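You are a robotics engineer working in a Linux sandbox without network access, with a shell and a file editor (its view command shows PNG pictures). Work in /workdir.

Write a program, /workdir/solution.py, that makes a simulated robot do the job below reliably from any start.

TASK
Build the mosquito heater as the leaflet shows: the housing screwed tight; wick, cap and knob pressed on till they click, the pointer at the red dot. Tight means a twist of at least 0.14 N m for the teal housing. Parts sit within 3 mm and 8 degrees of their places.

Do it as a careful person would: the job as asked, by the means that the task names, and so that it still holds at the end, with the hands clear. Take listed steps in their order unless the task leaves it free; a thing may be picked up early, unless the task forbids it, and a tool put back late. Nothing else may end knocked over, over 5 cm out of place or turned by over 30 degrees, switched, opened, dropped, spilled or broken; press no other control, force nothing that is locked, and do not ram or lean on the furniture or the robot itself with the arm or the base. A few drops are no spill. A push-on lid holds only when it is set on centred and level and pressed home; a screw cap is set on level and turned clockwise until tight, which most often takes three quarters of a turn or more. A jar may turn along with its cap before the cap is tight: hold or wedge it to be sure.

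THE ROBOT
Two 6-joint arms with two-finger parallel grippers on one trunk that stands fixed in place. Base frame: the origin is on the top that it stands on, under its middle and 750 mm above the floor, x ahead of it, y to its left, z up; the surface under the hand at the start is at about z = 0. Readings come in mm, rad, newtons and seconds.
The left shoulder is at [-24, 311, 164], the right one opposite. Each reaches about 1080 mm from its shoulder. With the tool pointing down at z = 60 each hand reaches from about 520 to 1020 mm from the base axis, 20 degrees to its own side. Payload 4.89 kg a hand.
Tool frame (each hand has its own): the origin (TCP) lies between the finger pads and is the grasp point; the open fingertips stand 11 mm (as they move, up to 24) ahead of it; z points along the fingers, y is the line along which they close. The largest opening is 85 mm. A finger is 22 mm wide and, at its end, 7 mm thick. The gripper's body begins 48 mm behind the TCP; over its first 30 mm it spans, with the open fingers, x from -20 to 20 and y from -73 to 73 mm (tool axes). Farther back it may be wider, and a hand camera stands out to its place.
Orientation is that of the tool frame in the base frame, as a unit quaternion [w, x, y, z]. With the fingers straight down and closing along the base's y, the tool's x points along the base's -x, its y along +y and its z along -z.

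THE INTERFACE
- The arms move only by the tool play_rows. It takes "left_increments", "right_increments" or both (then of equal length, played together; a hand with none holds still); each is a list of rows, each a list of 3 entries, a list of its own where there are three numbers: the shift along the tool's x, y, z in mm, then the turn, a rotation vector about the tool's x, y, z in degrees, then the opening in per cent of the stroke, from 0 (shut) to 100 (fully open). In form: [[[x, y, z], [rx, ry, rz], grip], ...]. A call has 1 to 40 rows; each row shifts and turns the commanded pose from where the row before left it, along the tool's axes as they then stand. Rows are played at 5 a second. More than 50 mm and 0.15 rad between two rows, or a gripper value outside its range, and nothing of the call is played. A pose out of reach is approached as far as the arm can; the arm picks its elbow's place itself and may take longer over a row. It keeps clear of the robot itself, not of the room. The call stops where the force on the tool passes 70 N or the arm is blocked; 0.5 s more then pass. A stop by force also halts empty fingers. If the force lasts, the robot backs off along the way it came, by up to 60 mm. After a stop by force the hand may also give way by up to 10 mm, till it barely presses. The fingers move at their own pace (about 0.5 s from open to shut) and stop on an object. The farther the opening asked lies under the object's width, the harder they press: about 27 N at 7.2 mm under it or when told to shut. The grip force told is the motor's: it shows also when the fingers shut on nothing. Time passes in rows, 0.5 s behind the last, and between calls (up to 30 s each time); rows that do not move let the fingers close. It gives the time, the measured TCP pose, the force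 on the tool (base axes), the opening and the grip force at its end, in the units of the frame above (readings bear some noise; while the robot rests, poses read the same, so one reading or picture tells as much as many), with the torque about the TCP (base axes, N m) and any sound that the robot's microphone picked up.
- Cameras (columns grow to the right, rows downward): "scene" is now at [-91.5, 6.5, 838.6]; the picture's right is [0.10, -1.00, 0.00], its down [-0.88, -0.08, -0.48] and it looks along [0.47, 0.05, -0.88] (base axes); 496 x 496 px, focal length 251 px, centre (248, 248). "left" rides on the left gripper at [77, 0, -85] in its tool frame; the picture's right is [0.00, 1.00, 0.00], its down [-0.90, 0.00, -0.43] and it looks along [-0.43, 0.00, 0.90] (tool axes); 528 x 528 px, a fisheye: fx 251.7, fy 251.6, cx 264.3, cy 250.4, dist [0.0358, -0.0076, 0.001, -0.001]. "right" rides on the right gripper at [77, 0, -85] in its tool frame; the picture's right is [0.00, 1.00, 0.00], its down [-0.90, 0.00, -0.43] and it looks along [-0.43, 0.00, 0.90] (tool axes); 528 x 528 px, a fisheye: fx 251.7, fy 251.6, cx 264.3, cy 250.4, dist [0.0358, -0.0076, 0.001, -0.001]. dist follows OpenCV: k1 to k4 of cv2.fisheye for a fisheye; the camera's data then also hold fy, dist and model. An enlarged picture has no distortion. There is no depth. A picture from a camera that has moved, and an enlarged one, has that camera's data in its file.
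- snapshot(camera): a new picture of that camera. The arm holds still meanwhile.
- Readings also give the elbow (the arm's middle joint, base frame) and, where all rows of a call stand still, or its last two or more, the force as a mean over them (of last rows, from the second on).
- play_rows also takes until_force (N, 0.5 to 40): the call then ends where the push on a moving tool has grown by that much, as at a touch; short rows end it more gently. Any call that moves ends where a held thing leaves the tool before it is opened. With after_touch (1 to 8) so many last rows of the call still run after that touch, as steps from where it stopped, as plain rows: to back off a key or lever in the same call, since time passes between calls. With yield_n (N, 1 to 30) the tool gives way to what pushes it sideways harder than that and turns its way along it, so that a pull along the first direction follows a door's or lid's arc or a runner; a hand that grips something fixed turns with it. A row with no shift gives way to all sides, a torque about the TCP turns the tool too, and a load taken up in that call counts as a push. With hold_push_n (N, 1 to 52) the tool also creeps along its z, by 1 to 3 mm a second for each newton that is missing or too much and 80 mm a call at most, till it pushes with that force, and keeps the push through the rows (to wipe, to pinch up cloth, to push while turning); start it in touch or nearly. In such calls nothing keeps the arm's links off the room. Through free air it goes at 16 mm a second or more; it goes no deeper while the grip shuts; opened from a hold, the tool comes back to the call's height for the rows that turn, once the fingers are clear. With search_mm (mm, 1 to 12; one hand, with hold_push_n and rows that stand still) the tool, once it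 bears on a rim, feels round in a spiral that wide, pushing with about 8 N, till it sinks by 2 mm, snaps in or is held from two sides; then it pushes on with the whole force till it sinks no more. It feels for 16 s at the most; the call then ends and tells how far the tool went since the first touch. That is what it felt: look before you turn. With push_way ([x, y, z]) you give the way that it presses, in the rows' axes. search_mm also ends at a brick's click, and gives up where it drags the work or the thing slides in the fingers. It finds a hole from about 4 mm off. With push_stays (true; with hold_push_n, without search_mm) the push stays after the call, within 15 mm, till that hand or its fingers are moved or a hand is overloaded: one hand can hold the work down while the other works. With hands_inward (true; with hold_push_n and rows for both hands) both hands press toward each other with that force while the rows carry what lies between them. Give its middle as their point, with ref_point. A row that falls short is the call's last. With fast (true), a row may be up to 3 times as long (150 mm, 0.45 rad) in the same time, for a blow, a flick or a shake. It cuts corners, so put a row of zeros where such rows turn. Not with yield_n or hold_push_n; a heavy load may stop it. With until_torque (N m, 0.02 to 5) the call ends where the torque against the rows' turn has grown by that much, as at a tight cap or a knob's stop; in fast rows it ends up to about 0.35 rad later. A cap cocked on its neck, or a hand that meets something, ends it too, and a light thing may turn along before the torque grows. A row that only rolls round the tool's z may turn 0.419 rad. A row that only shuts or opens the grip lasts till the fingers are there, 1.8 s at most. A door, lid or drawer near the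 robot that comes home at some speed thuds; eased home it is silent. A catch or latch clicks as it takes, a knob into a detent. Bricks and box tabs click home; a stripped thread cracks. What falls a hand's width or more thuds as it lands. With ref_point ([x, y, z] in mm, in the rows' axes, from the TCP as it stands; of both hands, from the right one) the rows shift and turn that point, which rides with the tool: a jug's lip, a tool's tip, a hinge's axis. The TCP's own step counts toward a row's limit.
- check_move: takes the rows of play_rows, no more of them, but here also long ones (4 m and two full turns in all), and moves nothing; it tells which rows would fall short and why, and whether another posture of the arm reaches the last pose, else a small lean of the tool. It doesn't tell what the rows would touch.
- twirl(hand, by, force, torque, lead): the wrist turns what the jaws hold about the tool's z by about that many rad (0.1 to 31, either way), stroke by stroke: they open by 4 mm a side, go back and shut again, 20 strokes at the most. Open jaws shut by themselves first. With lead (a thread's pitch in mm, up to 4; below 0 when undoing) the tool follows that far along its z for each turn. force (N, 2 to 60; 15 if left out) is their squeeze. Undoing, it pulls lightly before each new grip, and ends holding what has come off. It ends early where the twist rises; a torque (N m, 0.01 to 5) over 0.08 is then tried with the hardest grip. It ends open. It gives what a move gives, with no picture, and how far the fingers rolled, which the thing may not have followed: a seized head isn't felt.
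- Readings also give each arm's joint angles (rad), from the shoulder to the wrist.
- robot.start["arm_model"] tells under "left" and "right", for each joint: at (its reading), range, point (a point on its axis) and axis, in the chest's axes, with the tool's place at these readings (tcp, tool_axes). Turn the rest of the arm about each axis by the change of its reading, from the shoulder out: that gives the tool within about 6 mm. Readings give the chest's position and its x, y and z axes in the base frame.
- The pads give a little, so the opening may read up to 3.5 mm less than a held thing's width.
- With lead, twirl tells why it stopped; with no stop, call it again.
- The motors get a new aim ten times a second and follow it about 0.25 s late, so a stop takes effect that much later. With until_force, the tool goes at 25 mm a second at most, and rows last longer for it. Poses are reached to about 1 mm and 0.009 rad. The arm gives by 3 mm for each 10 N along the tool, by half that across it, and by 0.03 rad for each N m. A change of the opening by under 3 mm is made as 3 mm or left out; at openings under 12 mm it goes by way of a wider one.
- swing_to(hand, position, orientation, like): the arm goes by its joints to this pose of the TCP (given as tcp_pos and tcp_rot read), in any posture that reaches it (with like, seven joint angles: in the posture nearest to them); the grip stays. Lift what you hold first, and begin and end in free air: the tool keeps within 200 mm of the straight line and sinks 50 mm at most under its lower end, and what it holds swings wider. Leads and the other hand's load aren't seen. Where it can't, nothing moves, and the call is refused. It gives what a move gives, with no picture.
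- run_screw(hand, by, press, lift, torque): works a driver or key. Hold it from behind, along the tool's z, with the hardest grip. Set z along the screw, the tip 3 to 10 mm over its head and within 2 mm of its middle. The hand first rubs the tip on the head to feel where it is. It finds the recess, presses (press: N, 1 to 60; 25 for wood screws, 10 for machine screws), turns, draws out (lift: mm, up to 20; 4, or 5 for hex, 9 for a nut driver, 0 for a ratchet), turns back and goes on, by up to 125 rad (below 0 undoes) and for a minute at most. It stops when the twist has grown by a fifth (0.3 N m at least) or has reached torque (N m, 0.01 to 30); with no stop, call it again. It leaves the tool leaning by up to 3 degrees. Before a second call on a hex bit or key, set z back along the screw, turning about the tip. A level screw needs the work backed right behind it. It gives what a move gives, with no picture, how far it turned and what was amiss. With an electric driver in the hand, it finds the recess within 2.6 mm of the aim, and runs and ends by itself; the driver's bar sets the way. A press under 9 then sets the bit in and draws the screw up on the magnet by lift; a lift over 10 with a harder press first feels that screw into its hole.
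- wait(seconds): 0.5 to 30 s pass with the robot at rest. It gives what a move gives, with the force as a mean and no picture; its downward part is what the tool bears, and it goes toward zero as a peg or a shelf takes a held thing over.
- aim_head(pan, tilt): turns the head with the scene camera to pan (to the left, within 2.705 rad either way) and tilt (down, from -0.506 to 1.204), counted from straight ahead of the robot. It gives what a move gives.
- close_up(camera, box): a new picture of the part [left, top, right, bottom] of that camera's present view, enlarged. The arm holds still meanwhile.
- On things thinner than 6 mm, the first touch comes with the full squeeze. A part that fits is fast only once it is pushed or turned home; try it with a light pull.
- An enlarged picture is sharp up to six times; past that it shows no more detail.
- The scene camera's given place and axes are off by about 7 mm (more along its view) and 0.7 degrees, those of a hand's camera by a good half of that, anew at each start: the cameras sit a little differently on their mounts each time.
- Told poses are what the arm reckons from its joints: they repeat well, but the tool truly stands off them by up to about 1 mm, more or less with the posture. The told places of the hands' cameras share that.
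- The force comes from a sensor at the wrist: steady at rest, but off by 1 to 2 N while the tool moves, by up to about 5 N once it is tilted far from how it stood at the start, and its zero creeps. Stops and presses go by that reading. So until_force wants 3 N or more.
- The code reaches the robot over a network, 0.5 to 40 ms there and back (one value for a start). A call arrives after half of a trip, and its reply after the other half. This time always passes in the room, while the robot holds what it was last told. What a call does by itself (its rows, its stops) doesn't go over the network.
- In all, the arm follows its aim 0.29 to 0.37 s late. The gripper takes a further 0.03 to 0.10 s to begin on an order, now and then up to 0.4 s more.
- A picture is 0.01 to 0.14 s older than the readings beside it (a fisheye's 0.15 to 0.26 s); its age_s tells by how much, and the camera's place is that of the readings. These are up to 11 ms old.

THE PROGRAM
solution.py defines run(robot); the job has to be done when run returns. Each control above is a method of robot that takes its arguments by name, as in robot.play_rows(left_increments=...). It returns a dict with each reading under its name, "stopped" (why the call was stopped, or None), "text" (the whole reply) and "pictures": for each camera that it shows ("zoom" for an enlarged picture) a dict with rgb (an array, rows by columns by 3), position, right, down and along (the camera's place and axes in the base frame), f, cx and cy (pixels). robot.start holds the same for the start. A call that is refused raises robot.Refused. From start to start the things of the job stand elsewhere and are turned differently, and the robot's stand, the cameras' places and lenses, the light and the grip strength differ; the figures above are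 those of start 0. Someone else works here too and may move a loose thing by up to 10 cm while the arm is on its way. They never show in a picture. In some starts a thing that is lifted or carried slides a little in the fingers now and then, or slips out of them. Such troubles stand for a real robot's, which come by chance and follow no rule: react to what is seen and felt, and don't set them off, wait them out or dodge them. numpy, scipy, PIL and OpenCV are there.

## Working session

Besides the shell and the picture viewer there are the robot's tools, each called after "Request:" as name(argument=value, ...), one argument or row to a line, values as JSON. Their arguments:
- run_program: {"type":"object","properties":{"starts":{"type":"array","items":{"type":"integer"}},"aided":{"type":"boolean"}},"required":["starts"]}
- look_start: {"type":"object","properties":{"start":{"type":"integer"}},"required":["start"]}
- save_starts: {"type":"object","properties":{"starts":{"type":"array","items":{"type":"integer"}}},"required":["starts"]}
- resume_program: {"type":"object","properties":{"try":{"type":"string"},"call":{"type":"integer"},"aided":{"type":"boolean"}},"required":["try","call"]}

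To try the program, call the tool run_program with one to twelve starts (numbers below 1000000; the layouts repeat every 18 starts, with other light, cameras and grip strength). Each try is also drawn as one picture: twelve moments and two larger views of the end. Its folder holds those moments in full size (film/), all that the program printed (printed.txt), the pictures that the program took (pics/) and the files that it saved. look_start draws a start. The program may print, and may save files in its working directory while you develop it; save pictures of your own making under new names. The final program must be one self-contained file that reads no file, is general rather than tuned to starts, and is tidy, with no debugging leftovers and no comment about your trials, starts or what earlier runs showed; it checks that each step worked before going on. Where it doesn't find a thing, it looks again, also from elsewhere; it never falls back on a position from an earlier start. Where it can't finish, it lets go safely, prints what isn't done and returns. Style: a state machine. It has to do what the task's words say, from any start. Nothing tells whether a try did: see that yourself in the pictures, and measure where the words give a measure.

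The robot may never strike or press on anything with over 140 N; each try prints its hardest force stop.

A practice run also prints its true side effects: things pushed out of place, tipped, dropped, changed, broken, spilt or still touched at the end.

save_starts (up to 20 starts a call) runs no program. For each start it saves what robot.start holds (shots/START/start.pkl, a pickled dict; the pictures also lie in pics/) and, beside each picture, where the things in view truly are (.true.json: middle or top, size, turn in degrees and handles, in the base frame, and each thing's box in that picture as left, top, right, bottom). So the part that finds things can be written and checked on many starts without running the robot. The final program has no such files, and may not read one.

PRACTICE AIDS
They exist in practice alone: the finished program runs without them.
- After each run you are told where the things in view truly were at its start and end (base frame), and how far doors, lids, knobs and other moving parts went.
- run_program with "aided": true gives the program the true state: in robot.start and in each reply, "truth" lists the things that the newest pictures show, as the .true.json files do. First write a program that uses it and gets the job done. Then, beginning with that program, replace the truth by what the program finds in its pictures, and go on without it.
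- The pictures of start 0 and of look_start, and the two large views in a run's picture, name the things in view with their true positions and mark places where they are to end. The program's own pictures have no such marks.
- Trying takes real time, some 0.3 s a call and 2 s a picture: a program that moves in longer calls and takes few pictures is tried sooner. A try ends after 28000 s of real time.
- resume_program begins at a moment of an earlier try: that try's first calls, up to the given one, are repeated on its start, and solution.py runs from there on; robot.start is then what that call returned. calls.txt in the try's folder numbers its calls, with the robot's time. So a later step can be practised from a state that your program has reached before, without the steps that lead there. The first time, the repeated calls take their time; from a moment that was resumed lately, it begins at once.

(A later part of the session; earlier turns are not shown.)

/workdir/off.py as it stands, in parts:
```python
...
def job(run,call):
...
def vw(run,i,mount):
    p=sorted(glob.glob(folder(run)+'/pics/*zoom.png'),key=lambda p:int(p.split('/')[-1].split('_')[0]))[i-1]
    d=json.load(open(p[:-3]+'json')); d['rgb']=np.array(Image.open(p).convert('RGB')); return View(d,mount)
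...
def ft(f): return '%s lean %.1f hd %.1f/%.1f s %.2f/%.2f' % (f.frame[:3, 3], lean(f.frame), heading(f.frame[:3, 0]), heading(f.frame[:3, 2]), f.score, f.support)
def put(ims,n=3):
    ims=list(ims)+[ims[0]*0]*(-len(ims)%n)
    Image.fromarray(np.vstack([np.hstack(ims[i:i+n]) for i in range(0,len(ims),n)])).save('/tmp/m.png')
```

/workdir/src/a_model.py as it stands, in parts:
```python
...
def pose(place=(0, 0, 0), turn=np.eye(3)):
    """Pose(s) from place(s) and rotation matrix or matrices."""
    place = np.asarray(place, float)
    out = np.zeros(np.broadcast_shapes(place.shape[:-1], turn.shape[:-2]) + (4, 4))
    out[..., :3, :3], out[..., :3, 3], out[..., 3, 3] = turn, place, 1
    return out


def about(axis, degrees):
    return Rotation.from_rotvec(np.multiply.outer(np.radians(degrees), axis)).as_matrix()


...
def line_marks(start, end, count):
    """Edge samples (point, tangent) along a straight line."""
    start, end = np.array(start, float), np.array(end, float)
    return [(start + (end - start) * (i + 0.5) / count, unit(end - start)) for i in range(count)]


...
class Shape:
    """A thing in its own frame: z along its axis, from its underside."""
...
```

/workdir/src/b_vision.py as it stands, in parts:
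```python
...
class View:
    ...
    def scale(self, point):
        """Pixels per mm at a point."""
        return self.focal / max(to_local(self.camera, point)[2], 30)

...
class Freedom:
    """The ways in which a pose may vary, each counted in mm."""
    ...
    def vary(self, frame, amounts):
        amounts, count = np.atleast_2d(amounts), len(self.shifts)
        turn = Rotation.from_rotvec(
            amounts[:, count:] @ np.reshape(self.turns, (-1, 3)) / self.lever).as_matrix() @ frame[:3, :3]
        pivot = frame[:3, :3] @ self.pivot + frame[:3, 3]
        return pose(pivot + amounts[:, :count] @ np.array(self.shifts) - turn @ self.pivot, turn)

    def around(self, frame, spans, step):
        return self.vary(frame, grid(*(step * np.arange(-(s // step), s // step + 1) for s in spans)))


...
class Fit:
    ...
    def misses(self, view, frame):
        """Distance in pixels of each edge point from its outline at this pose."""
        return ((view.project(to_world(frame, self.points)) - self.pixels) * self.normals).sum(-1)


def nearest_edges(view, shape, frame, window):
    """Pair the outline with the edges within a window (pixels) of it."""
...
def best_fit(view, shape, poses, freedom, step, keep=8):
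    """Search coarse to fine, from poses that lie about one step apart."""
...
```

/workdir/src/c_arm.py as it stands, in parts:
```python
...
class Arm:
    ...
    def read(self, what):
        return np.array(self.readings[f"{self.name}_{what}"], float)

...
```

```bash
cd /workdir && cat runs/015_start1/printed.txt | cut -c1-200
```

```text
CHANGE_ARM refill left call 0 t 0 cpu 1
CALIBRATE refill right call 2 t 14 cpu 1
  v1 find_foot [134.99  47.65   0.94] lean 0.0 hd -96.0/0.0 s 0.70/0.92
  v2 find_foot [134.71  47.61   1.33] lean 0.0 hd -96.0/0.0 s 0.71/0.97
  v3 find_foot [135.15  47.48   1.13] lean 0.0 hd -96.0/0.0 s 0.69/0.97
  v4 find_foot [130.78  45.37   0.6 ] lean 0.0 hd -96.0/0.0 s 0.68/0.93
  v5 find_foot [128.69  49.48   0.7 ] lean 0.0 hd -95.9/0.0 s 0.72/0.97
  mount [-1.02  1.12  2.38] [-0.31 -0.01  0.25] cam [ 76.78  -0.04 -84.66] bias [-0.4   1.35  0.  ] [131.88  48.47   0.  ]
SURVEY refill right call 17 t 32 cpu 4
  v6 find_leaflet [210.02  -8.37   0.  ] lean 0.0 hd 0.1/0.0 s 0.70/0.96
  v7 find_tray [ 55.8  205.57   0.  ] lean 0.0 hd -14.3/0.0 s 0.64/0.94
  stock refill [ 26. 253.] 0.51 wick [  8. 180.] 0.33 housing [ 96. 220.] 0.65 cap [134.  42.] 0.33
  v8 find_tray [  72.2  -194.32    0.  ] lean 0.0 hd -2.7/0.0 s 0.72/1.00
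  stock wick [ 160. -230.] 0.22 ring [  34. -156.] 0.70 shield [  30. -230.] 0.49 cap [ 109. -170.] 0.72 knob [ 105. -245.] 0.69
FIND refill right call 22 t 40 cpu 8
  v9 find_tray [ 57.14 208.48   0.  ] lean 0.0 hd -14.2/0.0 s 0.64/0.99
  stock refill [ 27. 252.] 0.57 wick [  8. 179.] 0.37 housing [ 97. 219.] 0.58
  v10 loose refill [ 26.71 252.41   4.26] lean 0.0 hd 0.0/0.0 s 0.55/0.87
  v10 loose refill [ 26.53 252.46  55.98] lean 180.0 hd 180.0/0.0 s 0.40/0.67
APPROACH refill right call 27 t 49 cpu 10
  hover True [ 26.71 252.41  44.76 -45.     0.  ] 54 65
  v11 loose refill [ 27.63 252.05   4.86] lean 0.0 hd 0.0/0.0 s 0.55/0.91
GRASP refill right call 31 t 56 cpu 10
CARRY refill right call 35 t 64 cpu 10
  v12 held [-0.11  0.13 40.87] d [-0.03  0.13 -0.27] tilt -0.6 s 0.53/0.93 at [ 125.77 -190.82   24.53]
  hover True [131.57  48.61  66.87   0.    -0.59] 47 20
  v13 foot True [132.19  48.49   0.12] lean 0.0 hd -96.3/0.0 s 0.54/0.91
INSERT refill right call 39 t 69 cpu 11
  v14 held [-0.09  0.09 40.81] d [ 0.02 -0.05 -0.06] tilt -0.6 s 0.57/0.93 at [ 0.67  0.07 67.37]
  v15 foot True [132.6   48.74   0.61] lean 0.0 hd -96.3/0.0 s 0.58/0.95
  v16 held [ 0.03  0.09 40.78] d [ 0.12  0.   -0.02] tilt -0.6 s 0.55/0.93 at [ 0.24  0.28 44.21]
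  #46 r [133.0, 47.4, 75.5] F [0.2, -0.5, 0.8] Tz 0.0 w 39.9 25.6 4.0 stopped in row 7 (right hand): touch
  v17 held [ 0.25  0.08 40.83] d [ 0.23 -0.01  0.05] tilt -0.3 s 0.55/0.92 at [-0.67  0.07 34.07]
  #48 r [135.7, 48.5, 64.6] F [-3.6, 2.0, 6.6] Tz 0.03 w 39.9 25.5 8 3 the right tool went since the first touch: [2.7, 1.0, -0.2]
  v18 held [ 0.06  0.1  40.6 ] d [-0.2   0.02 -0.24] tilt -0.9 s 0.53/0.89 at [-3.29 -0.8  23.5 ]
  rests at [-3.29 -0.8  23.5 ] 24.105520806959092
INSPECT refill right call 50 t 97 cpu 13
  v19 loose refill [135.66  49.45  23.62] lean 0.0 hd 173.7/0.0 s 0.62/0.87
FIND wick right call 53 t 101 cpu 13
  v20 find_tray [ 57.21 208.4    0.  ] lean 0.0 hd -14.2/0.0 s 0.64/1.00
  stock wick [  9. 179.] 0.39 housing [ 97. 219.] 0.56
  v21 loose wick [  8.29 179.34   7.43] lean 0.0 hd 0.0/0.0 s 0.43/0.68
  v21 loose wick [  7.16 179.35  94.09] lean 176.9 hd -180.0/-168.8 s 0.33/0.56
  v22 loose wick [-43.27 225.74  10.5 ] lean 90.0 hd 86.3/-84.8 s 0.32/0.49
  v22 loose wick [-32.62 146.47   6.16] lean 94.1 hd 95.5/95.5 s 0.12/0.26
  v23 loose wick [  3.61 178.99  89.57] lean 177.8 hd -180.0/-179.1 s 0.32/0.52
  v23 loose wick [  4.65 179.07   2.84] lean 0.0 hd 0.0/180.0 s 0.40/0.70
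APPROACH wick right call 60 t 106 cpu 22
  hover True [  8.29 179.34  88.85  -0.     0.  ] 21 84
  v24 loose wick [  8.82 179.12   6.83] lean 0.0 hd 0.0/0.0 s 0.42/0.70
GRASP wick right call 64 t 119 cpu 23
CARRY wick right call 68 t 129 cpu 23
  v25 held [ 4.16  0.17 91.16] d [4.37 0.17 9.89] tilt 11.4 s 0.49/0.81 at [ 133.38 -115.68   56.83]
  hover True [146.52  48.91 128.79   0.    11.39] 41 22
  v26 foot True [134.74  49.42  -1.18] lean 0.0 hd -103.6/0.0 s 0.64/0.86
INSERT wick right call 72 t 133 cpu 24
  v27 held [ 0.87  0.13 79.95] d [ -3.29  -0.04 -11.2 ] tilt -0.0 s 0.46/0.72 at [  3.22   1.16 123.36]
  v28 foot True [134.9   49.51  -0.99] lean 0.0 hd -103.7/0.0 s 0.59/0.88
  v29 held [ 0.85  0.1  80.15] d [-0.02 -0.03  0.19] tilt 0.1 s 0.45/0.75 at [-0.03 -0.06 87.64]
  #79 r [134.8, 48.5, 114.9] F [0.8, 0.4, 2.1] Tz 0.01 w 6.7 25.3 4.0 stopped in row 37 (right hand): touch
  rests at [-0.28 -0.32 35.74] 34.75234491052362
PRESS wick right call 79 t 149 cpu 26
  #80 r [135.0, 49.0, 114.6] F [0.5, -0.6, 11.1] Tz 0.01 w 6.7 25.6 12
  #81 r [135.0, 48.6, 114.0] F [0.4, -1.2, 16.3] Tz 0.0 w 6.7 24.7 18 heard: snap
INSPECT wick right call 81 t 152 cpu 26
  v30 loose wick [135.07  49.55  33.22] lean 0.0 hd 166.3/0.0 s 0.44/0.83
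FIND housing right call 85 t 157 cpu 26
  v31 find_tray [ 57.08 207.64   0.  ] lean 0.0 hd -14.1/0.0 s 0.66/1.00
  stock housing [ 97. 219.] 0.55
  v32 loose housing [ 96.4  218.94   4.66] lean 0.0 hd 0.0/0.0 s 0.61/0.98
  v32 loose housing [ 96.46 218.89  75.52] lean 179.8 hd -180.0/157.1 s 0.50/0.91
APPROACH housing right call 90 t 161 cpu 28
  hover True [ 96.4  218.94  70.01  -0.     0.  ] 0 109
  v33 loose housing [ 96.84 218.97   5.38] lean 0.0 hd 0.0/0.0 s 0.56/0.95
GRASP housing right call 94 t 167 cpu 28
CARRY housing right call 98 t 175 cpu 28
  v34 held [ 0.54  0.04 66.1 ] d [0.2  0.04 0.17] tilt -0.1 s 0.54/0.91 at [  76.82 -155.77   25.69]
  hover True [134.26  49.55  97.61   0.    -0.09] 0 22
  v35 foot True [134.72  49.33  -0.59] lean 0.0 hd -103.5/0.0 s 0.55/0.86
INSERT housing right call 102 t 179 cpu 29
  v36 held [ 0.53  0.06 66.07] d [-0.01  0.03 -0.03] tilt -0.2 s 0.55/0.95 at [ -0.57  -1.13 143.72]
  v37 foot True [134.65  49.7   -0.37] lean 0.0 hd -103.4/0.0 s 0.55/0.89
  v38 held [ 0.53  0.08 66.06] d [-0.01  0.01 -0.  ] tilt -0.2 s 0.55/0.94 at [ -0.2    0.08 121.5 ]
  #109 r [134.6, 49.0, 96.5] F [1.3, -0.6, 1.9] Tz 0.02 w 57.1 25.4 4.0 stopped in row 16 (right hand): touch
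  rests at [ 0.19 -0.55 30.8 ] 30.43518782583145
SCREW housing right call 109 t 193 cpu 31
  v39 loose housing [135.17  50.24  30.61] lean 0.0 hd 0.0/0.0 s 0.54/0.94
  #115 r [135.6, 48.3, 96.8] F [-0.9, -2.3, 9.0] Tz 0.0 w 57.1 25.5 10
  #116 r [135.2, 48.4, 95.2] F [-0.1, -1.7, 9.2] Tz 0.04 w 57.1 24.9 10 0.1
  v40 loose housing [134.76  49.88  28.81] lean 0.0 hd 0.0/0.0 s 0.56/0.91
  #123 r [135.5, 48.0, 94.5] F [-0.6, -4.1, 9.4] Tz 0.01 w 57.1 25.7 10
  #124 r [135.7, 48.0, 92.7] F [-0.4, -3.2, 8.7] Tz 0.04 w 57.1 26.1 10 0.1
  v41 loose housing [134.61  49.45  27.27] lean 0.0 hd 0.0/0.0 s 0.57/0.90
  #131 r [134.3, 48.8, 91.4] F [-0.7, -2.2, 8.7] Tz -0.01 w 57.1 25.9 10
  #132 r [135.8, 49.0, 90.0] F [1.5, -2.5, 8.1] Tz 0.03 w 57.1 25.9 10 0.1
  v42 loose housing [134.16  50.36  25.77] lean 0.0 hd 0.0/0.0 s 0.56/0.90
  #139 r [133.4, 47.9, 90.5] F [-0.8, -3.1, 9.0] Tz -0.01 w 57.1 26.3 10
  #140 r [134.8, 48.5, 89.1] F [0.8, -0.4, 0.9] Tz -0.03 w 57.1 25.5 10 0.1 stopped in row 30 (right hand): the torque grew by the amount asked; the commanded pose is now the measured one
  #141 r [134.9, 48.6, 89.0] F [-1.4, -4.8, 17.1] Tz -0.06 w 57.1 25.9 16
  #142 r [135.0, 48.6, 88.9] F [-1.6, -5.6, 16.9] Tz 0.19 w 57.1 26.0 16
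  #143 r [135.0, 48.7, 88.9] F [-1.7, -5.1, 16.7] Tz 0.14 w 57.1 25.5 16
  #144 r [135.0, 48.6, 88.9] F [-0.6, -4.1, 14.0] Tz 0.22 w 57.1 25.7 16
  #145 r [135.0, 48.6, 88.9] F [-0.9, -4.7, 16.4] Tz 0.17 w 57.1 25.7 16
  #146 r [134.9, 48.6, 88.8] F [-0.8, -3.7, 13.9] Tz 0.23 w 57.1 25.2 16
  v43 loose housing [132.71  50.01  24.03] lean 0.0 hd 0.0/0.0 s 0.55/0.91
  #153 r [133.0, 48.1, 88.0] F [-1.0, -2.3, 8.3] Tz 0.0 w 57.1 25.8 10
  #154 r [132.8, 48.5, 88.1] F [0.4, 0.9, 0.5] Tz -0.09 w 57.1 25.6 10 0.1 stopped in row 2 (right hand): the torque grew by the amount asked; the commanded pose is now the measured one
  #155 r [132.9, 48.6, 88.0] F [-2.1, -4.2, 16.5] Tz -0.09 w 57.1 25.7 16
  #156 r [132.4, 49.3, 88.2] F [-1.7, -2.4, 16.4] Tz 0.36 w 57.1 25.7 16
INSPECT housing right call 156 t 288 cpu 32
  v44 loose housing [132.89  50.39  24.33] lean 0.0 hd 166.6/0.0 s 0.58/0.93
FIND ring right call 160 t 294 cpu 32
CHANGE_ARM ring right call 160 t 294 cpu 32
CALIBRATE ring left call 162 t 304 cpu 32
  v45 find_foot [132.13  47.59  -5.21] lean 0.0 hd -105.0/0.0 s 0.53/0.91
  v46 find_foot [131.99  48.15  -5.39] lean 0.0 hd -104.8/0.0 s 0.61/0.91
  v47 find_foot [131.49  47.96  -4.99] lean 0.0 hd -104.8/0.0 s 0.58/0.93
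  v48 find_foot [133.49  46.43  -5.59] lean 0.0 hd -105.0/0.0 s 0.55/0.86
  v49 find_foot [134.92  48.55  -5.53] lean 0.0 hd -105.6/0.0 s 0.60/0.87
  mount [-0.43 -0.27 -5.32] [-0.36  0.07 -0.33] cam [ 76.77  -0.11 -84.38] bias [-1.18 -0.53  0.  ] [133.07  48.25   0.  ]
FIND ring left call 177 t 332 cpu 52
  v50 find_tray [  73.72 -200.22    0.  ] lean 0.0 hd -2.7/0.0 s 0.67/1.00
  stock ring [  35. -158.] 0.66 shield [  32. -233.] 0.64 cap [ 110. -172.] 0.76 knob [ 106. -247.] 0.64
  v51 loose ring [  35.57 -158.2     4.92] lean 0.0 hd 0.0/0.0 s 0.65/0.92
  v51 loose ring [  35.51 -158.19   19.82] lean 180.0 hd 180.0/0.0 s 0.66/0.98
APPROACH ring left call 182 t 346 cpu 55
  hover True [  29.46 -161.69   31.64   30.    -32.  ] 3329 58
  v52 loose ring [  37.61 -150.97   18.89] lean 180.0 hd 180.0/0.0 s 0.00/0.00
ring, approach: it is not where it was seen
RECOVER ring left call 186 t 354 cpu 56
FIND ring left call 188 t 358 cpu 56
  v53 find_tray [  73.66 -200.25    0.  ] lean 0.0 hd -2.7/0.0 s 0.66/1.00
  stock ring [  65. -199.] 0.63 shield [  32. -233.] 0.64 cap [ 110. -172.] 0.76 knob [ 106. -247.] 0.65
  v54 loose ring [  65.7  -199.08    5.17] lean 0.0 hd 0.0/0.0 s 0.60/0.89
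  v54 loose ring [  65.65 -199.09   20.1 ] lean 180.0 hd 180.0/0.0 s 0.59/0.97
APPROACH ring left call 193 t 363 cpu 59
  hover True [  65.7  -199.08   32.34   30.      0.  ] 229 50
  v55 loose ring [  65.79 -198.63    5.48] lean 0.0 hd 0.0/0.0 s 0.59/0.96
GRASP ring left call 197 t 372 cpu 60
CARRY ring left call 201 t 379 cpu 60
  v56 held [-0.29 -0.29 27.27] d [-0.14 -0.29  0.05] tilt 0.0 s 0.63/0.96 at [  2.13 255.87  25.63]
  hover True [133.37  47.96 128.27   0.     0.01] 79 22
  v57 foot True [133.47  48.22   0.44] lean 0.0 hd -104.8/0.0 s 0.61/0.90
INSERT ring left call 205 t 385 cpu 61
  v58 held [-0.32 -0.29 27.29] d [-0.03 -0.01  0.03] tilt -0.0 s 0.61/0.94 at [  0.8    0.01 143.57]
  v59 foot True [133.34  48.06   0.53] lean 0.0 hd -104.8/0.0 s 0.57/0.92
  v60 held [-0.29 -0.29 27.25] d [ 0.04  0.   -0.04] tilt -0.0 s 0.61/0.95 at [  0.19  -0.31 122.01]
  #212 l [134.7, 48.5, 126.6] F [0.6, 0.7, 0.4] Tz 0.0 w 21.6 26.2 4.0 stopped in row 17 (left hand): touch
  rests at [ 0.14 -0.11 98.81] 99.34645733343984
INSPECT ring left call 212 t 396 cpu 63
  v61 loose ring [133.28  48.18  99.56] lean 0.0 hd 165.2/0.0 s 0.73/0.99
FIND shield left call 215 t 400 cpu 64
  v62 find_tray [  73.61 -200.34    0.  ] lean 0.0 hd -2.7/0.0 s 0.66/1.00
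  stock shield [  32. -233.] 0.64 cap [ 110. -172.] 0.76 knob [ 106. -247.] 0.64
  v63 loose shield [  31.48 -233.36    4.06] lean 0.0 hd 0.0/0.0 s 0.67/0.89
  v63 loose shield [  31.63 -233.33   22.23] lean 180.0 hd 180.0/0.0 s 0.61/0.94
APPROACH shield left call 220 t 405 cpu 67
  hover True [  31.48 -233.36   30.72   30.      0.  ] 320 106
  v64 loose shield [  31.91 -233.13    4.83] lean 0.0 hd 0.0/0.0 s 0.62/0.97
GRASP shield left call 224 t 414 cpu 68
CARRY shield left call 228 t 421 cpu 68
  v65 held [ 0.11 -0.24 26.52] d [ 0.07 -0.24 -0.66] tilt 0.1 s 0.58/0.94 at [ 26.56 297.65  24.95]
  hover True [133.27  47.82 128.05   0.     0.1 ] 154 22
  v66 foot True [133.28  48.27   0.06] lean 0.0 hd -104.8/0.0 s 0.57/0.91
INSERT shield left call 232 t 427 cpu 70
  v67 held [ 0.18 -0.25 26.48] d [ 0.07 -0.01 -0.04] tilt 0.2 s 0.68/0.95 at [ -0.92   0.26 144.96]
  v68 foot True [133.56  48.12   0.71] lean 0.0 hd -104.7/0.0 s 0.52/0.91
  v69 held [ 0.14 -0.25 26.51] d [-0.04  0.    0.03] tilt 0.1 s 0.67/0.98 at [  0.13  -0.85 122.37]
  #239 l [134.9, 48.3, 125.4] F [0.7, 0.3, 0.4] Tz 0.0 w 29.6 26.1 4.0 stopped in row 17 (left hand): touch
  rests at [-0.31  0.02 98.17] 98.88525751256113
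INSPECT shield left call 239 t 440 cpu 72
  v70 loose shield [133.58  47.9   98.89] lean 0.0 hd 165.3/0.0 s 0.74/0.97
FIND cap left call 242 t 443 cpu 73
  v71 find_tray [  73.63 -200.23    0.  ] lean 0.0 hd -2.7/0.0 s 0.66/1.00
  stock cap [ 110. -172.] 0.76 knob [ 106. -247.] 0.63
  v72 loose cap [ 110.05 -171.8     5.34] lean 0.0 hd 0.0/0.0 s 0.76/1.00
  v72 loose cap [ 111.31 -173.16   34.19] lean 177.1 hd -179.9/2.6 s 0.35/0.52
APPROACH cap left call 247 t 448 cpu 76
  hover True [ 110.05 -171.8    30.69   30.      0.  ] 138 103
  v73 loose cap [ 110.01 -172.04    5.26] lean 0.0 hd 0.0/0.0 s 0.66/0.96
GRASP cap left call 251 t 456 cpu 77
CARRY cap left call 255 t 464 cpu 77
  v74 held [ 0.26 -0.27 25.23] d [ 0.12 -0.27  0.1 ] tilt 0.1 s 0.65/0.99 at [-33.11 218.56  24.65]
  hover True [133.36  47.85 124.45   0.     0.13] 49 22
  v75 foot True [133.4   47.91   0.66] lean 0.0 hd -104.7/0.0 s 0.43/0.87
INSERT cap left call 259 t 469 cpu 79
  v76 held [ 0.31 -0.26 25.17] d [ 0.05  0.01 -0.06] tilt 0.2 s 0.72/1.00 at [  0.39   0.8  147.17]
  v77 foot True [133.48  48.28   0.8 ] lean 0.0 hd -104.7/0.0 s 0.44/0.93
  v78 held [ 0.33 -0.26 25.16] d [ 0.02  0.   -0.01] tilt 0.2 s 0.73/1.00 at [ -0.05  -0.07 124.94]
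  #266 l [134.5, 48.6, 121.7] F [0.4, 0.6, 0.7] Tz 0.01 w 56.7 25.9 4.0 stopped in row 9 (left hand): touch
  rests at [-0.15 -0.1  95.74] 96.53726424429173
PRESS cap left call 266 t 481 cpu 81
  #267 l [134.2, 48.5, 120.7] F [-0.8, 2.8, 8.1] Tz -0.01 w 56.7 26.2 12 heard: snap
INSPECT cap left call 267 t 483 cpu 81
  v79 loose cap [133.42  48.07  95.3 ] lean 0.0 hd 165.3/0.0 s 0.72/0.99
FIND knob left call 271 t 487 cpu 82
  v80 find_tray [  73.89 -200.21    0.  ] lean 0.0 hd -2.7/0.0 s 0.67/1.00
  stock knob [ 106. -247.] 0.65
  v81 loose knob [ 106.5  -247.05    4.76] lean 0.0 hd -112.4/0.0 s 0.76/0.98
  v81 loose knob [ 106.49 -247.12   17.49] lean 180.0 hd 180.0/0.0 s 0.61/0.87
APPROACH knob left call 276 t 492 cpu 84
  hover True [ 109.56 -245.29   32.72  210.    -16.  ] 426 101
  v82 loose knob [ 105.97 -247.06    7.15] lean 0.0 hd -112.8/0.0 s 0.72/0.99
GRASP knob left call 280 t 505 cpu 85
CARRY knob left call 284 t 512 cpu 85
  v83 held [-5.04 -0.32 27.8 ] d [-0.63 -0.32 -0.03] tilt -19.5 s 0.66/0.97 at [-49.03 218.2   26.  ]
  hover True [117.57 -26.73  57.69 126.35 -19.45] 148 1
  v84 foot True [133.18  48.07  -0.12] lean 0.0 hd -105.0/0.0 s 0.56/0.87
INSERT knob left call 288 t 517 cpu 87
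  v85 held [-4.6  -0.31 26.33] d [ 0.43  0.   -1.47] tilt -23.7 s 0.61/0.92 at [ -0.08  -0.3  157.96]
  v86 foot True [133.42  47.97   0.19] lean 0.0 hd -104.9/0.0 s 0.48/0.84
  v87 held [-4.49 -0.26 26.17] d [ 0.11  0.06 -0.15] tilt -23.5 s 0.55/0.87 at [-0.29 -0.44 55.85]
  #295 l [119.5, -27.7, 61.5] F [0.5, 1.0, -0.3] Tz 0.07 w 27.5 25.8 4.0 stopped in row 4 (left hand): touch
  v88 held [-4.42 -0.28 26.17] d [ 0.07 -0.02  0.  ] tilt -23.4 s 0.48/0.88 at [-0.25 -0.51 35.51]
  #297 l [119.0, -25.3, 53.7] F [-6.4, -1.7, 9.2] Tz 0.07 w 26.9 26.2 8 3 the left tool went since the first touch: [-0.2, 2.6, -1.3]
  v89 held [-5.07 -0.3  25.93] d [-0.65 -0.02 -0.24] tilt -26.1 s 0.66/0.99 at [-0.79 -3.77 28.08]
  rests at [-0.79 -3.77 28.08] 28.264113624793236
PRESS knob left call 299 t 551 cpu 90
  #300 l [120.3, -24.4, 52.6] F [-1.2, -1.0, 8.2] Tz 0.07 w 26.9 25.7 12 heard: snap
INSPECT knob left call 300 t 552 cpu 90
  v90 loose knob [115.53 -19.47  27.76] lean 0.0 hd 149.2/0.0 s 0.69/0.99
knob, inspect: it is not home
RECOVER knob left call 304 t 558 cpu 90
FIND knob left call 306 t 561 cpu 90
  stock knob [115. -21.] 0.66
  v92 loose knob [114.93 -21.05  21.72] lean 0.0 hd 146.3/0.0 s 0.70/0.86
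  v92 loose knob [114.99 -20.77  36.07] lean 176.6 hd 179.8/-0.7 s 0.71/0.92
APPROACH knob left call 311 t 568 cpu 91
  hover False [117.57 -26.73  57.69 126.35 -19.45] inf 0
CHANGE_ARM knob left call 312 t 571 cpu 91
FIND knob right call 314 t 581 cpu 91
  stock knob [115. -18.] 0.69
  v94 loose knob [114.16 -18.7   21.56] lean 0.0 hd 146.1/0.0 s 0.72/0.92
  v94 loose knob [113.56 -18.64  33.42] lean 180.0 hd 180.0/0.0 s 0.64/0.88
APPROACH knob right call 319 t 585 cpu 92
  hover False [117.57 -26.73  57.69 126.35 -19.45] inf 0
CHANGE_ARM knob right call 320 t 588 cpu 92
FIND knob left call 322 t 598 cpu 92
  stock knob [115. -20.] 0.68
  v96 loose knob [114.86 -20.89  21.38] lean 0.0 hd 146.3/0.0 s 0.70/0.86
  v96 loose knob [115.01 -20.53  36.14] lean 176.5 hd 179.7/11.6 s 0.72/0.92
APPROACH knob left call 327 t 603 cpu 93
  hover False [117.57 -26.73  57.69 126.35 -19.45] inf 0
CHANGE_ARM knob left call 328 t 605 cpu 94
FIND knob right call 330 t 616 cpu 94
  stock knob [115. -18.] 0.69
  v98 loose knob [113.96 -18.59  21.28] lean 0.0 hd 146.0/0.0 s 0.71/0.86
  v98 loose knob [113.41 -18.48  33.34] lean 180.0 hd 180.0/0.0 s 0.63/0.86
APPROACH knob right call 335 t 620 cpu 94
  hover False [117.57 -26.73  57.69 126.35 -19.45] inf 0
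CHANGE_ARM knob right call 336 t 622 cpu 95
FIND knob left call 338 t 633 cpu 95
  stock knob [115. -21.] 0.66
  v100 loose knob [114.77 -21.02  21.51] lean 0.0 hd 146.3/0.0 s 0.72/0.86
  v100 loose knob [113.88 -20.97  32.78] lean 180.0 hd 180.0/0.0 s 0.63/0.85
APPROACH knob left call 343 t 637 cpu 95
  hover False [117.57 -26.73  57.69 126.35 -19.45] inf 0
CHANGE_ARM knob left call 344 t 639 cpu 95
FIND knob right call 346 t 650 cpu 95
  stock knob [114. -18.] 0.70
  v102 loose knob [113.89 -18.6   21.7 ] lean 0.0 hd 146.0/0.0 s 0.70/0.92
  v102 loose knob [113.3  -18.5   33.65] lean 180.0 hd 180.0/0.0 s 0.63/0.88
APPROACH knob right call 351 t 654 cpu 96
  hover False [117.57 -26.73  57.69 126.35 -19.45] inf 0
CHANGE_ARM knob right call 352 t 657 cpu 96
FIND knob left call 354 t 667 cpu 96
  stock knob [115. -20.] 0.67
  v104 loose knob [114.98 -20.86  21.61] lean 0.0 hd 146.4/0.0 s 0.71/0.86
  v104 loose knob [115.15 -20.53  36.42] lean 176.4 hd 179.9/27.3 s 0.71/1.00
APPROACH knob left call 359 t 672 cpu 97
  hover False [117.57 -26.73  57.69 126.35 -19.45] inf 0
CHANGE_ARM knob left call 360 t 674 cpu 97
FIND knob right call 362 t 684 cpu 97
  stock knob [115. -18.] 0.70
  v106 loose knob [113.9  -18.74  21.03] lean 0.0 hd 146.0/0.0 s 0.70/0.91
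  v106 loose knob [113.31 -18.63  33.  ] lean 180.0 hd 180.0/0.0 s 0.63/0.92
APPROACH knob right call 367 t 689 cpu 98
  hover False [117.57 -26.73  57.69 126.35 -19.45] inf 0
CHANGE_ARM knob right call 368 t 691 cpu 98
FIND knob left call 370 t 701 cpu 98
  stock knob [115. -20.] 0.68
  v108 loose knob [114.77 -20.79  21.49] lean 0.0 hd 146.3/0.0 s 0.70/0.84
  v108 loose knob [114.93 -20.45  36.24] lean 176.4 hd 179.7/30.5 s 0.70/0.95
  v109 loose knob [117.43 -21.14  39.31] lean 96.7 hd -118.1/62.0 s 0.34/0.62
  v109 loose knob [123.91  -7.5   38.46] lean 78.5 hd 63.6/-116.1 s 0.37/0.64
  v110 loose knob [115.14 -20.58  36.6 ] lean 176.2 hd 180.0/34.1 s 0.71/0.95
  v110 loose knob [114.86 -20.89  21.5 ] lean 0.0 hd 146.3/-180.0 s 0.71/0.86
APPROACH knob left call 377 t 706 cpu 101
  hover False [117.57 -26.73  57.69 126.35 -19.45] inf 0
CHANGE_ARM knob left call 378 t 710 cpu 102
FIND knob right call 380 t 721 cpu 102
  stock knob [114. -18.] 0.69
  v112 loose knob [113.73 -18.75  20.79] lean 0.0 hd 145.9/0.0 s 0.71/0.87
  v112 loose knob [113.17 -18.64  32.85] lean 180.0 hd 180.0/0.0 s 0.63/0.87
APPROACH knob right call 385 t 725 cpu 102
  hover False [117.57 -26.73  57.69 126.35 -19.45] inf 0
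GIVE_UP knob right call 386 t 728 cpu 103
WITHDRAW knob right call 386 t 728 cpu 103
Not done: knob.
```

View /workdir/runs/015_start1/film.png

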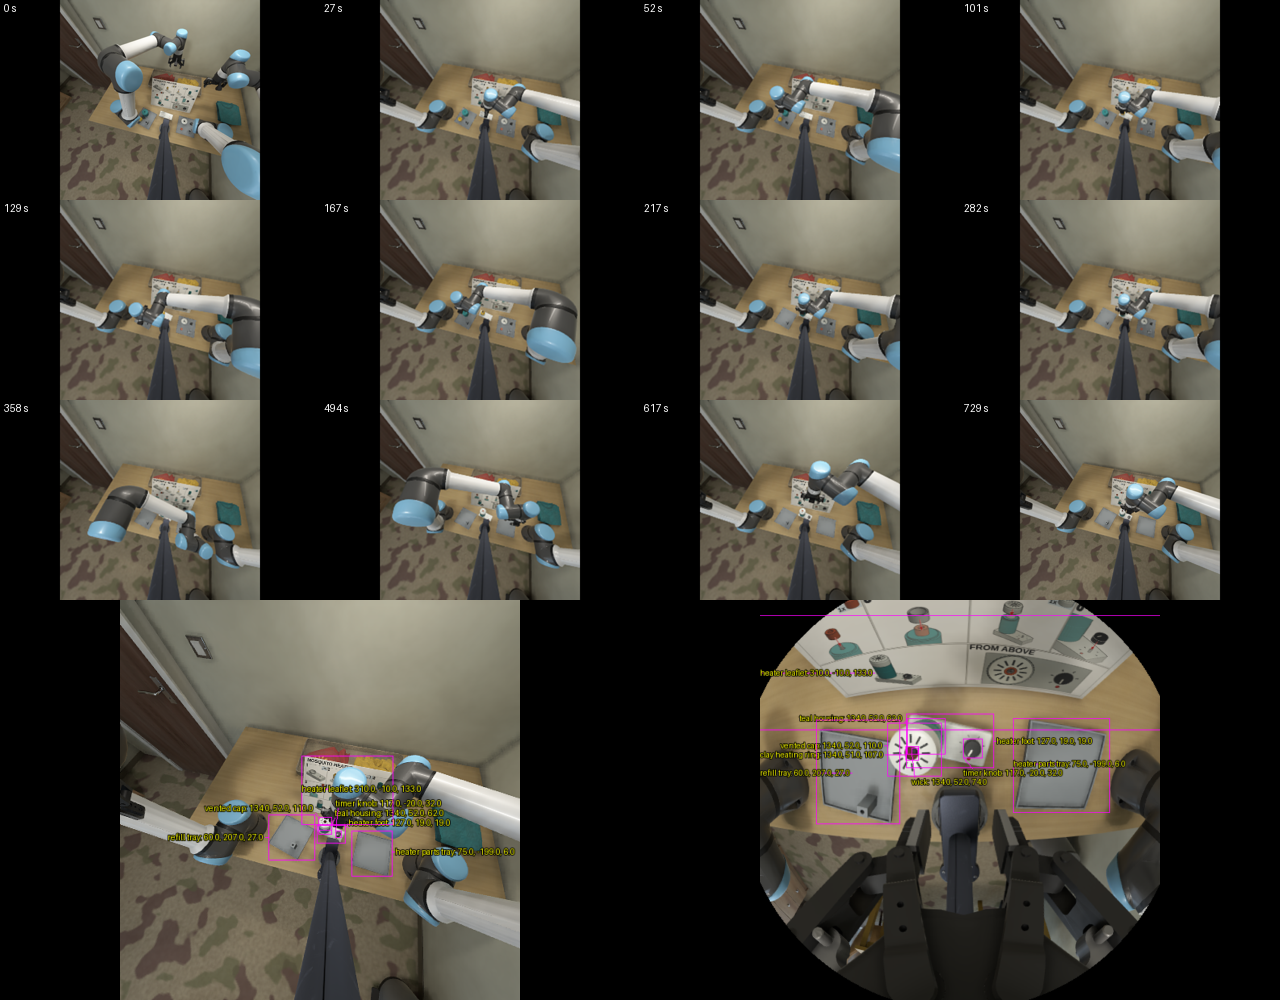

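```bash
cd /workdir && cat > /tmp/k.py <<'E'
exec(open('off.py').read())
j=job('015',276); ml=j.arm.mount; mr=j.idle_arm.mount
cases=[(81,ml,(106.5,-247,5),-112.4),(82,ml,(106.5,-247,5),-112.4),(90,ml,(115,-20.5,24),147),(92,ml,(115,-20.5,24),146),(94,mr,(114,-18.7,24),146)]
ims=[]
for i,m,p,h in cases:
    v=vw('015',i,m); ims.append(cv2.resize((255*(v.rgb/255)**0.5).astype(np.uint8),(500,500),interpolation=cv2.INTER_CUBIC))
v=vw('015',83,ml); ims.append(cv2.resize((255*(v.rgb/255)**0.5).astype(np.uint8),(500,500),interpolation=cv2.INTER_CUBIC))
put(ims)
E
python3 /tmp/k.py
```

```text
(no output)
```

View /tmp/m.png

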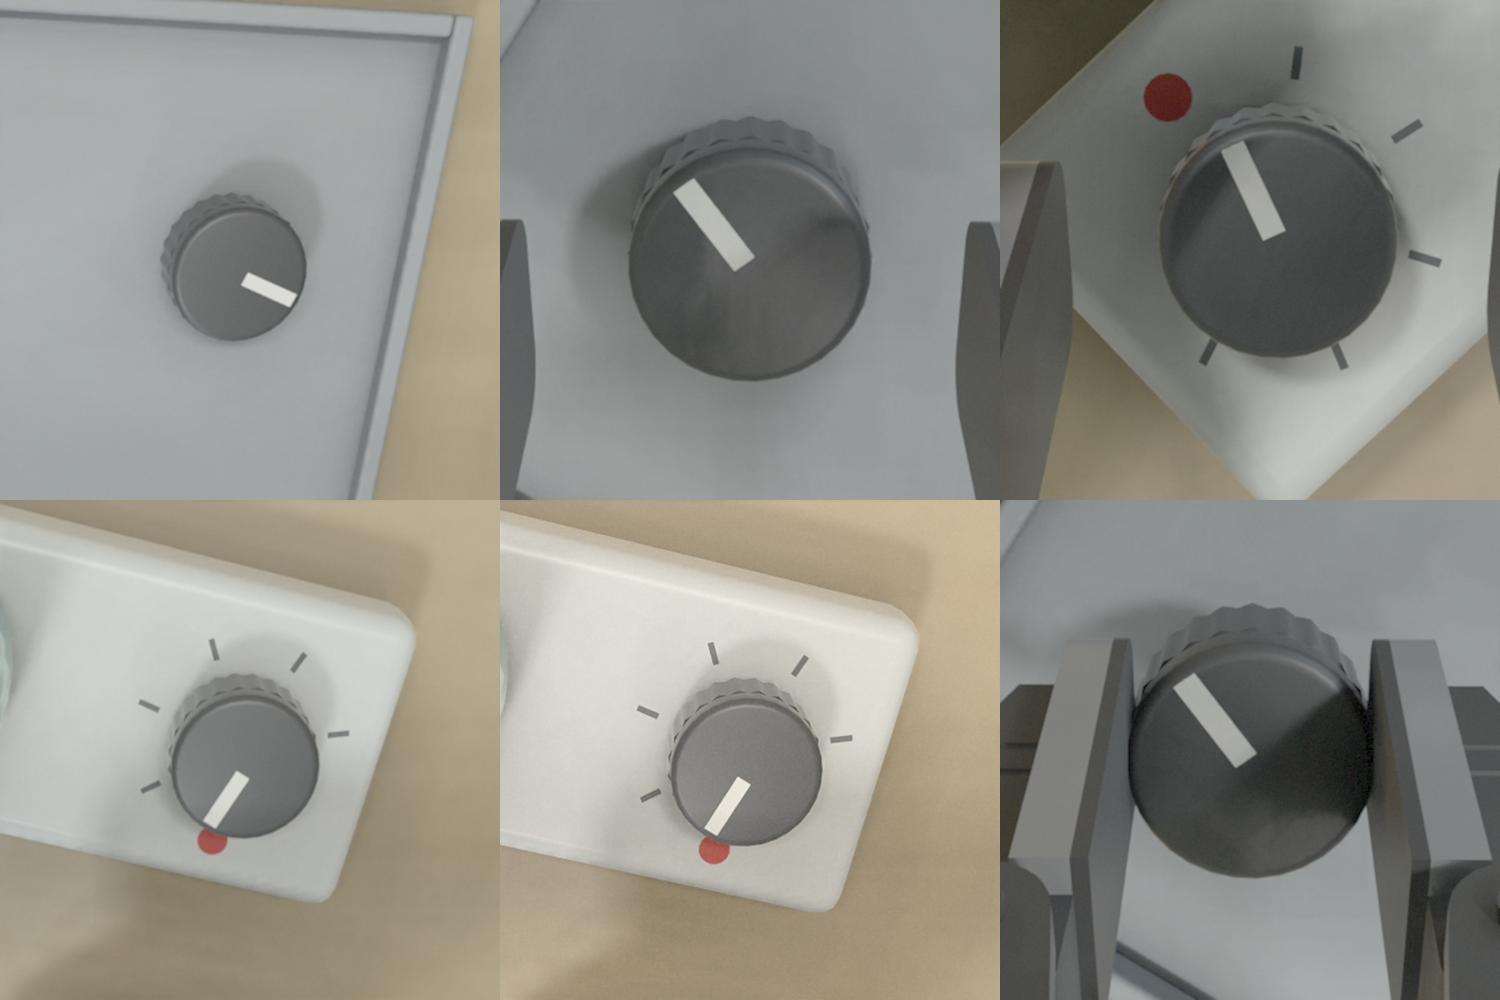

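```bash
cd /workdir && cat > /tmp/k.py <<'E'
exec(open('off.py').read())
j=job('015',276); ml=j.arm.mount; mr=j.idle_arm.mount
cases=[(81,ml,(106.5,-247,5),-112.4),(82,ml,(106.5,-247,5),-112.4),(90,ml,(115,-20.5,24),147),(92,ml,(115,-20.5,24),146),(94,mr,(114,-18.7,24),146)]
def mk(p):
    r1,z1,r0,a,b,w,zp=p
    P=[(a,-w,zp),(b,-w,zp),(b,w,zp),(a,w,zp)]
    return Shape("dark",[(0,r0,0,10),(0,r1,10,z1)],[(r0,0),(r1,z1)],[m for i,c in enumerate((2,10,2,10)) for m in line_marks(P[i-1],P[i],c)])
p=np.array([13.45,15,13.8,0.8,12.2,1.4,16.1])
vs=[vw('015',i,m) for i,m,_,_ in cases]
fr=Freedom((X,Y),(Z,),lever=12)
frames=[best_fit(v,mk(p),fr.around(pose(c[2],about(Z,c[3])),(4,4,0),1),fr,1).frame for v,c in zip(vs,cases)]
for it in range(4):
    fits=[nearest_edges(v,mk(p),f,0.45*v.scale(f[:3,3])) for v,f in zip(vs,frames)]
    def warp(pts,q):
        pts=pts.astype(float).copy(); r=np.hypot(pts[:,0],pts[:,1]); z=pts[:,2].copy()
        ptr=abs(z-p[6])<1e-3; top=(abs(r-p[0])<1e-3)&~ptr; bot=(abs(r-p[2])<1e-3)&~ptr
        pts[top,:2]*=q[0]/p[0]; pts[top,2]+=q[1]-p[1]; pts[bot,:2]*=q[2]/p[2]
        pts[ptr,0]=q[3]+(pts[ptr,0]-p[3])*(q[4]-q[3])/(p[4]-p[3]); pts[ptr,1]*=q[5]/p[5]; pts[ptr,2]=q[6]
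        return pts
    def res(x):
        q=x[:7]; out=[]
        for k,(v,f) in enumerate(zip(vs,fits)):
            F=fr.vary(frames[k],x[7+3*k:10+3*k])[0]
            out.append(replace(f,points=warp(f.points,q)).misses(v,F)/v.scale(F[:3,3]))
        return np.concatenate(out+[[(q[6]-16.1)*5]])
    s=least_squares(res,np.r_[p,np.zeros(15)],loss='soft_l1',f_scale=0.1)
    frames=[fr.vary(frames[k],s.x[7+3*k:10+3*k])[0] for k in range(5)]; p=s.x[:7]; print(p,np.abs(s.fun).mean())
for v,f in zip(vs,frames):
    print(f[:3,3], ft(best_fit(v,mk(p),f[None],Freedom((X,Y,Z),(Z,),lever=12),1)))
    sh=replace(mk(p),marks=[]); print('   ', ft(best_fit(v,sh,f[None],Freedom((X,Y,Z)),1)))
E
python3 /tmp/k.py
```

```text
[13.57 14.5  13.85  0.85 12.19  1.44 16.1 ] 0.06965270980003532
[13.58 14.46 13.86  0.85 12.19  1.44 16.1 ] 0.06603135347130844
[13.58 14.45 13.86  0.85 12.18  1.44 16.1 ] 0.0648178373271552
[13.58 14.45 13.86  0.85 12.18  1.44 16.1 ] 0.06458414246758078
[ 106.68 -246.8     5.  ] [ 106.75 -246.73    5.28] lean 0.0 hd -112.7/0.0 s 0.77/1.00
    [ 106.73 -246.75    5.2 ] lean 0.0 hd -112.7/0.0 s 0.68/1.00
[ 106.61 -246.63    5.  ] [ 106.59 -246.63    5.04] lean 0.0 hd -112.7/0.0 s 0.72/1.00
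    [ 106.59 -246.63    5.07] lean 0.0 hd -112.8/0.0 s 0.59/1.00
[116.03 -20.28  24.  ] [116.07 -20.33  23.68] lean 0.0 hd 148.7/0.0 s 0.66/0.98
    [116.08 -20.34  23.65] lean 0.0 hd 148.6/0.0 s 0.48/0.99
[115.73 -20.51  24.  ] [115.8  -20.49  24.25] lean 0.0 hd 148.6/0.0 s 0.77/0.95
    [115.79 -20.5   24.21] lean 0.0 hd 148.6/0.0 s 0.69/0.93
[115.06 -18.22  24.  ] [115.07 -18.2   24.05] lean 0.0 hd 148.4/0.0 s 0.79/0.96
    [115.09 -18.19  24.13] lean 0.0 hd 148.3/0.0 s 0.72/0.94
```

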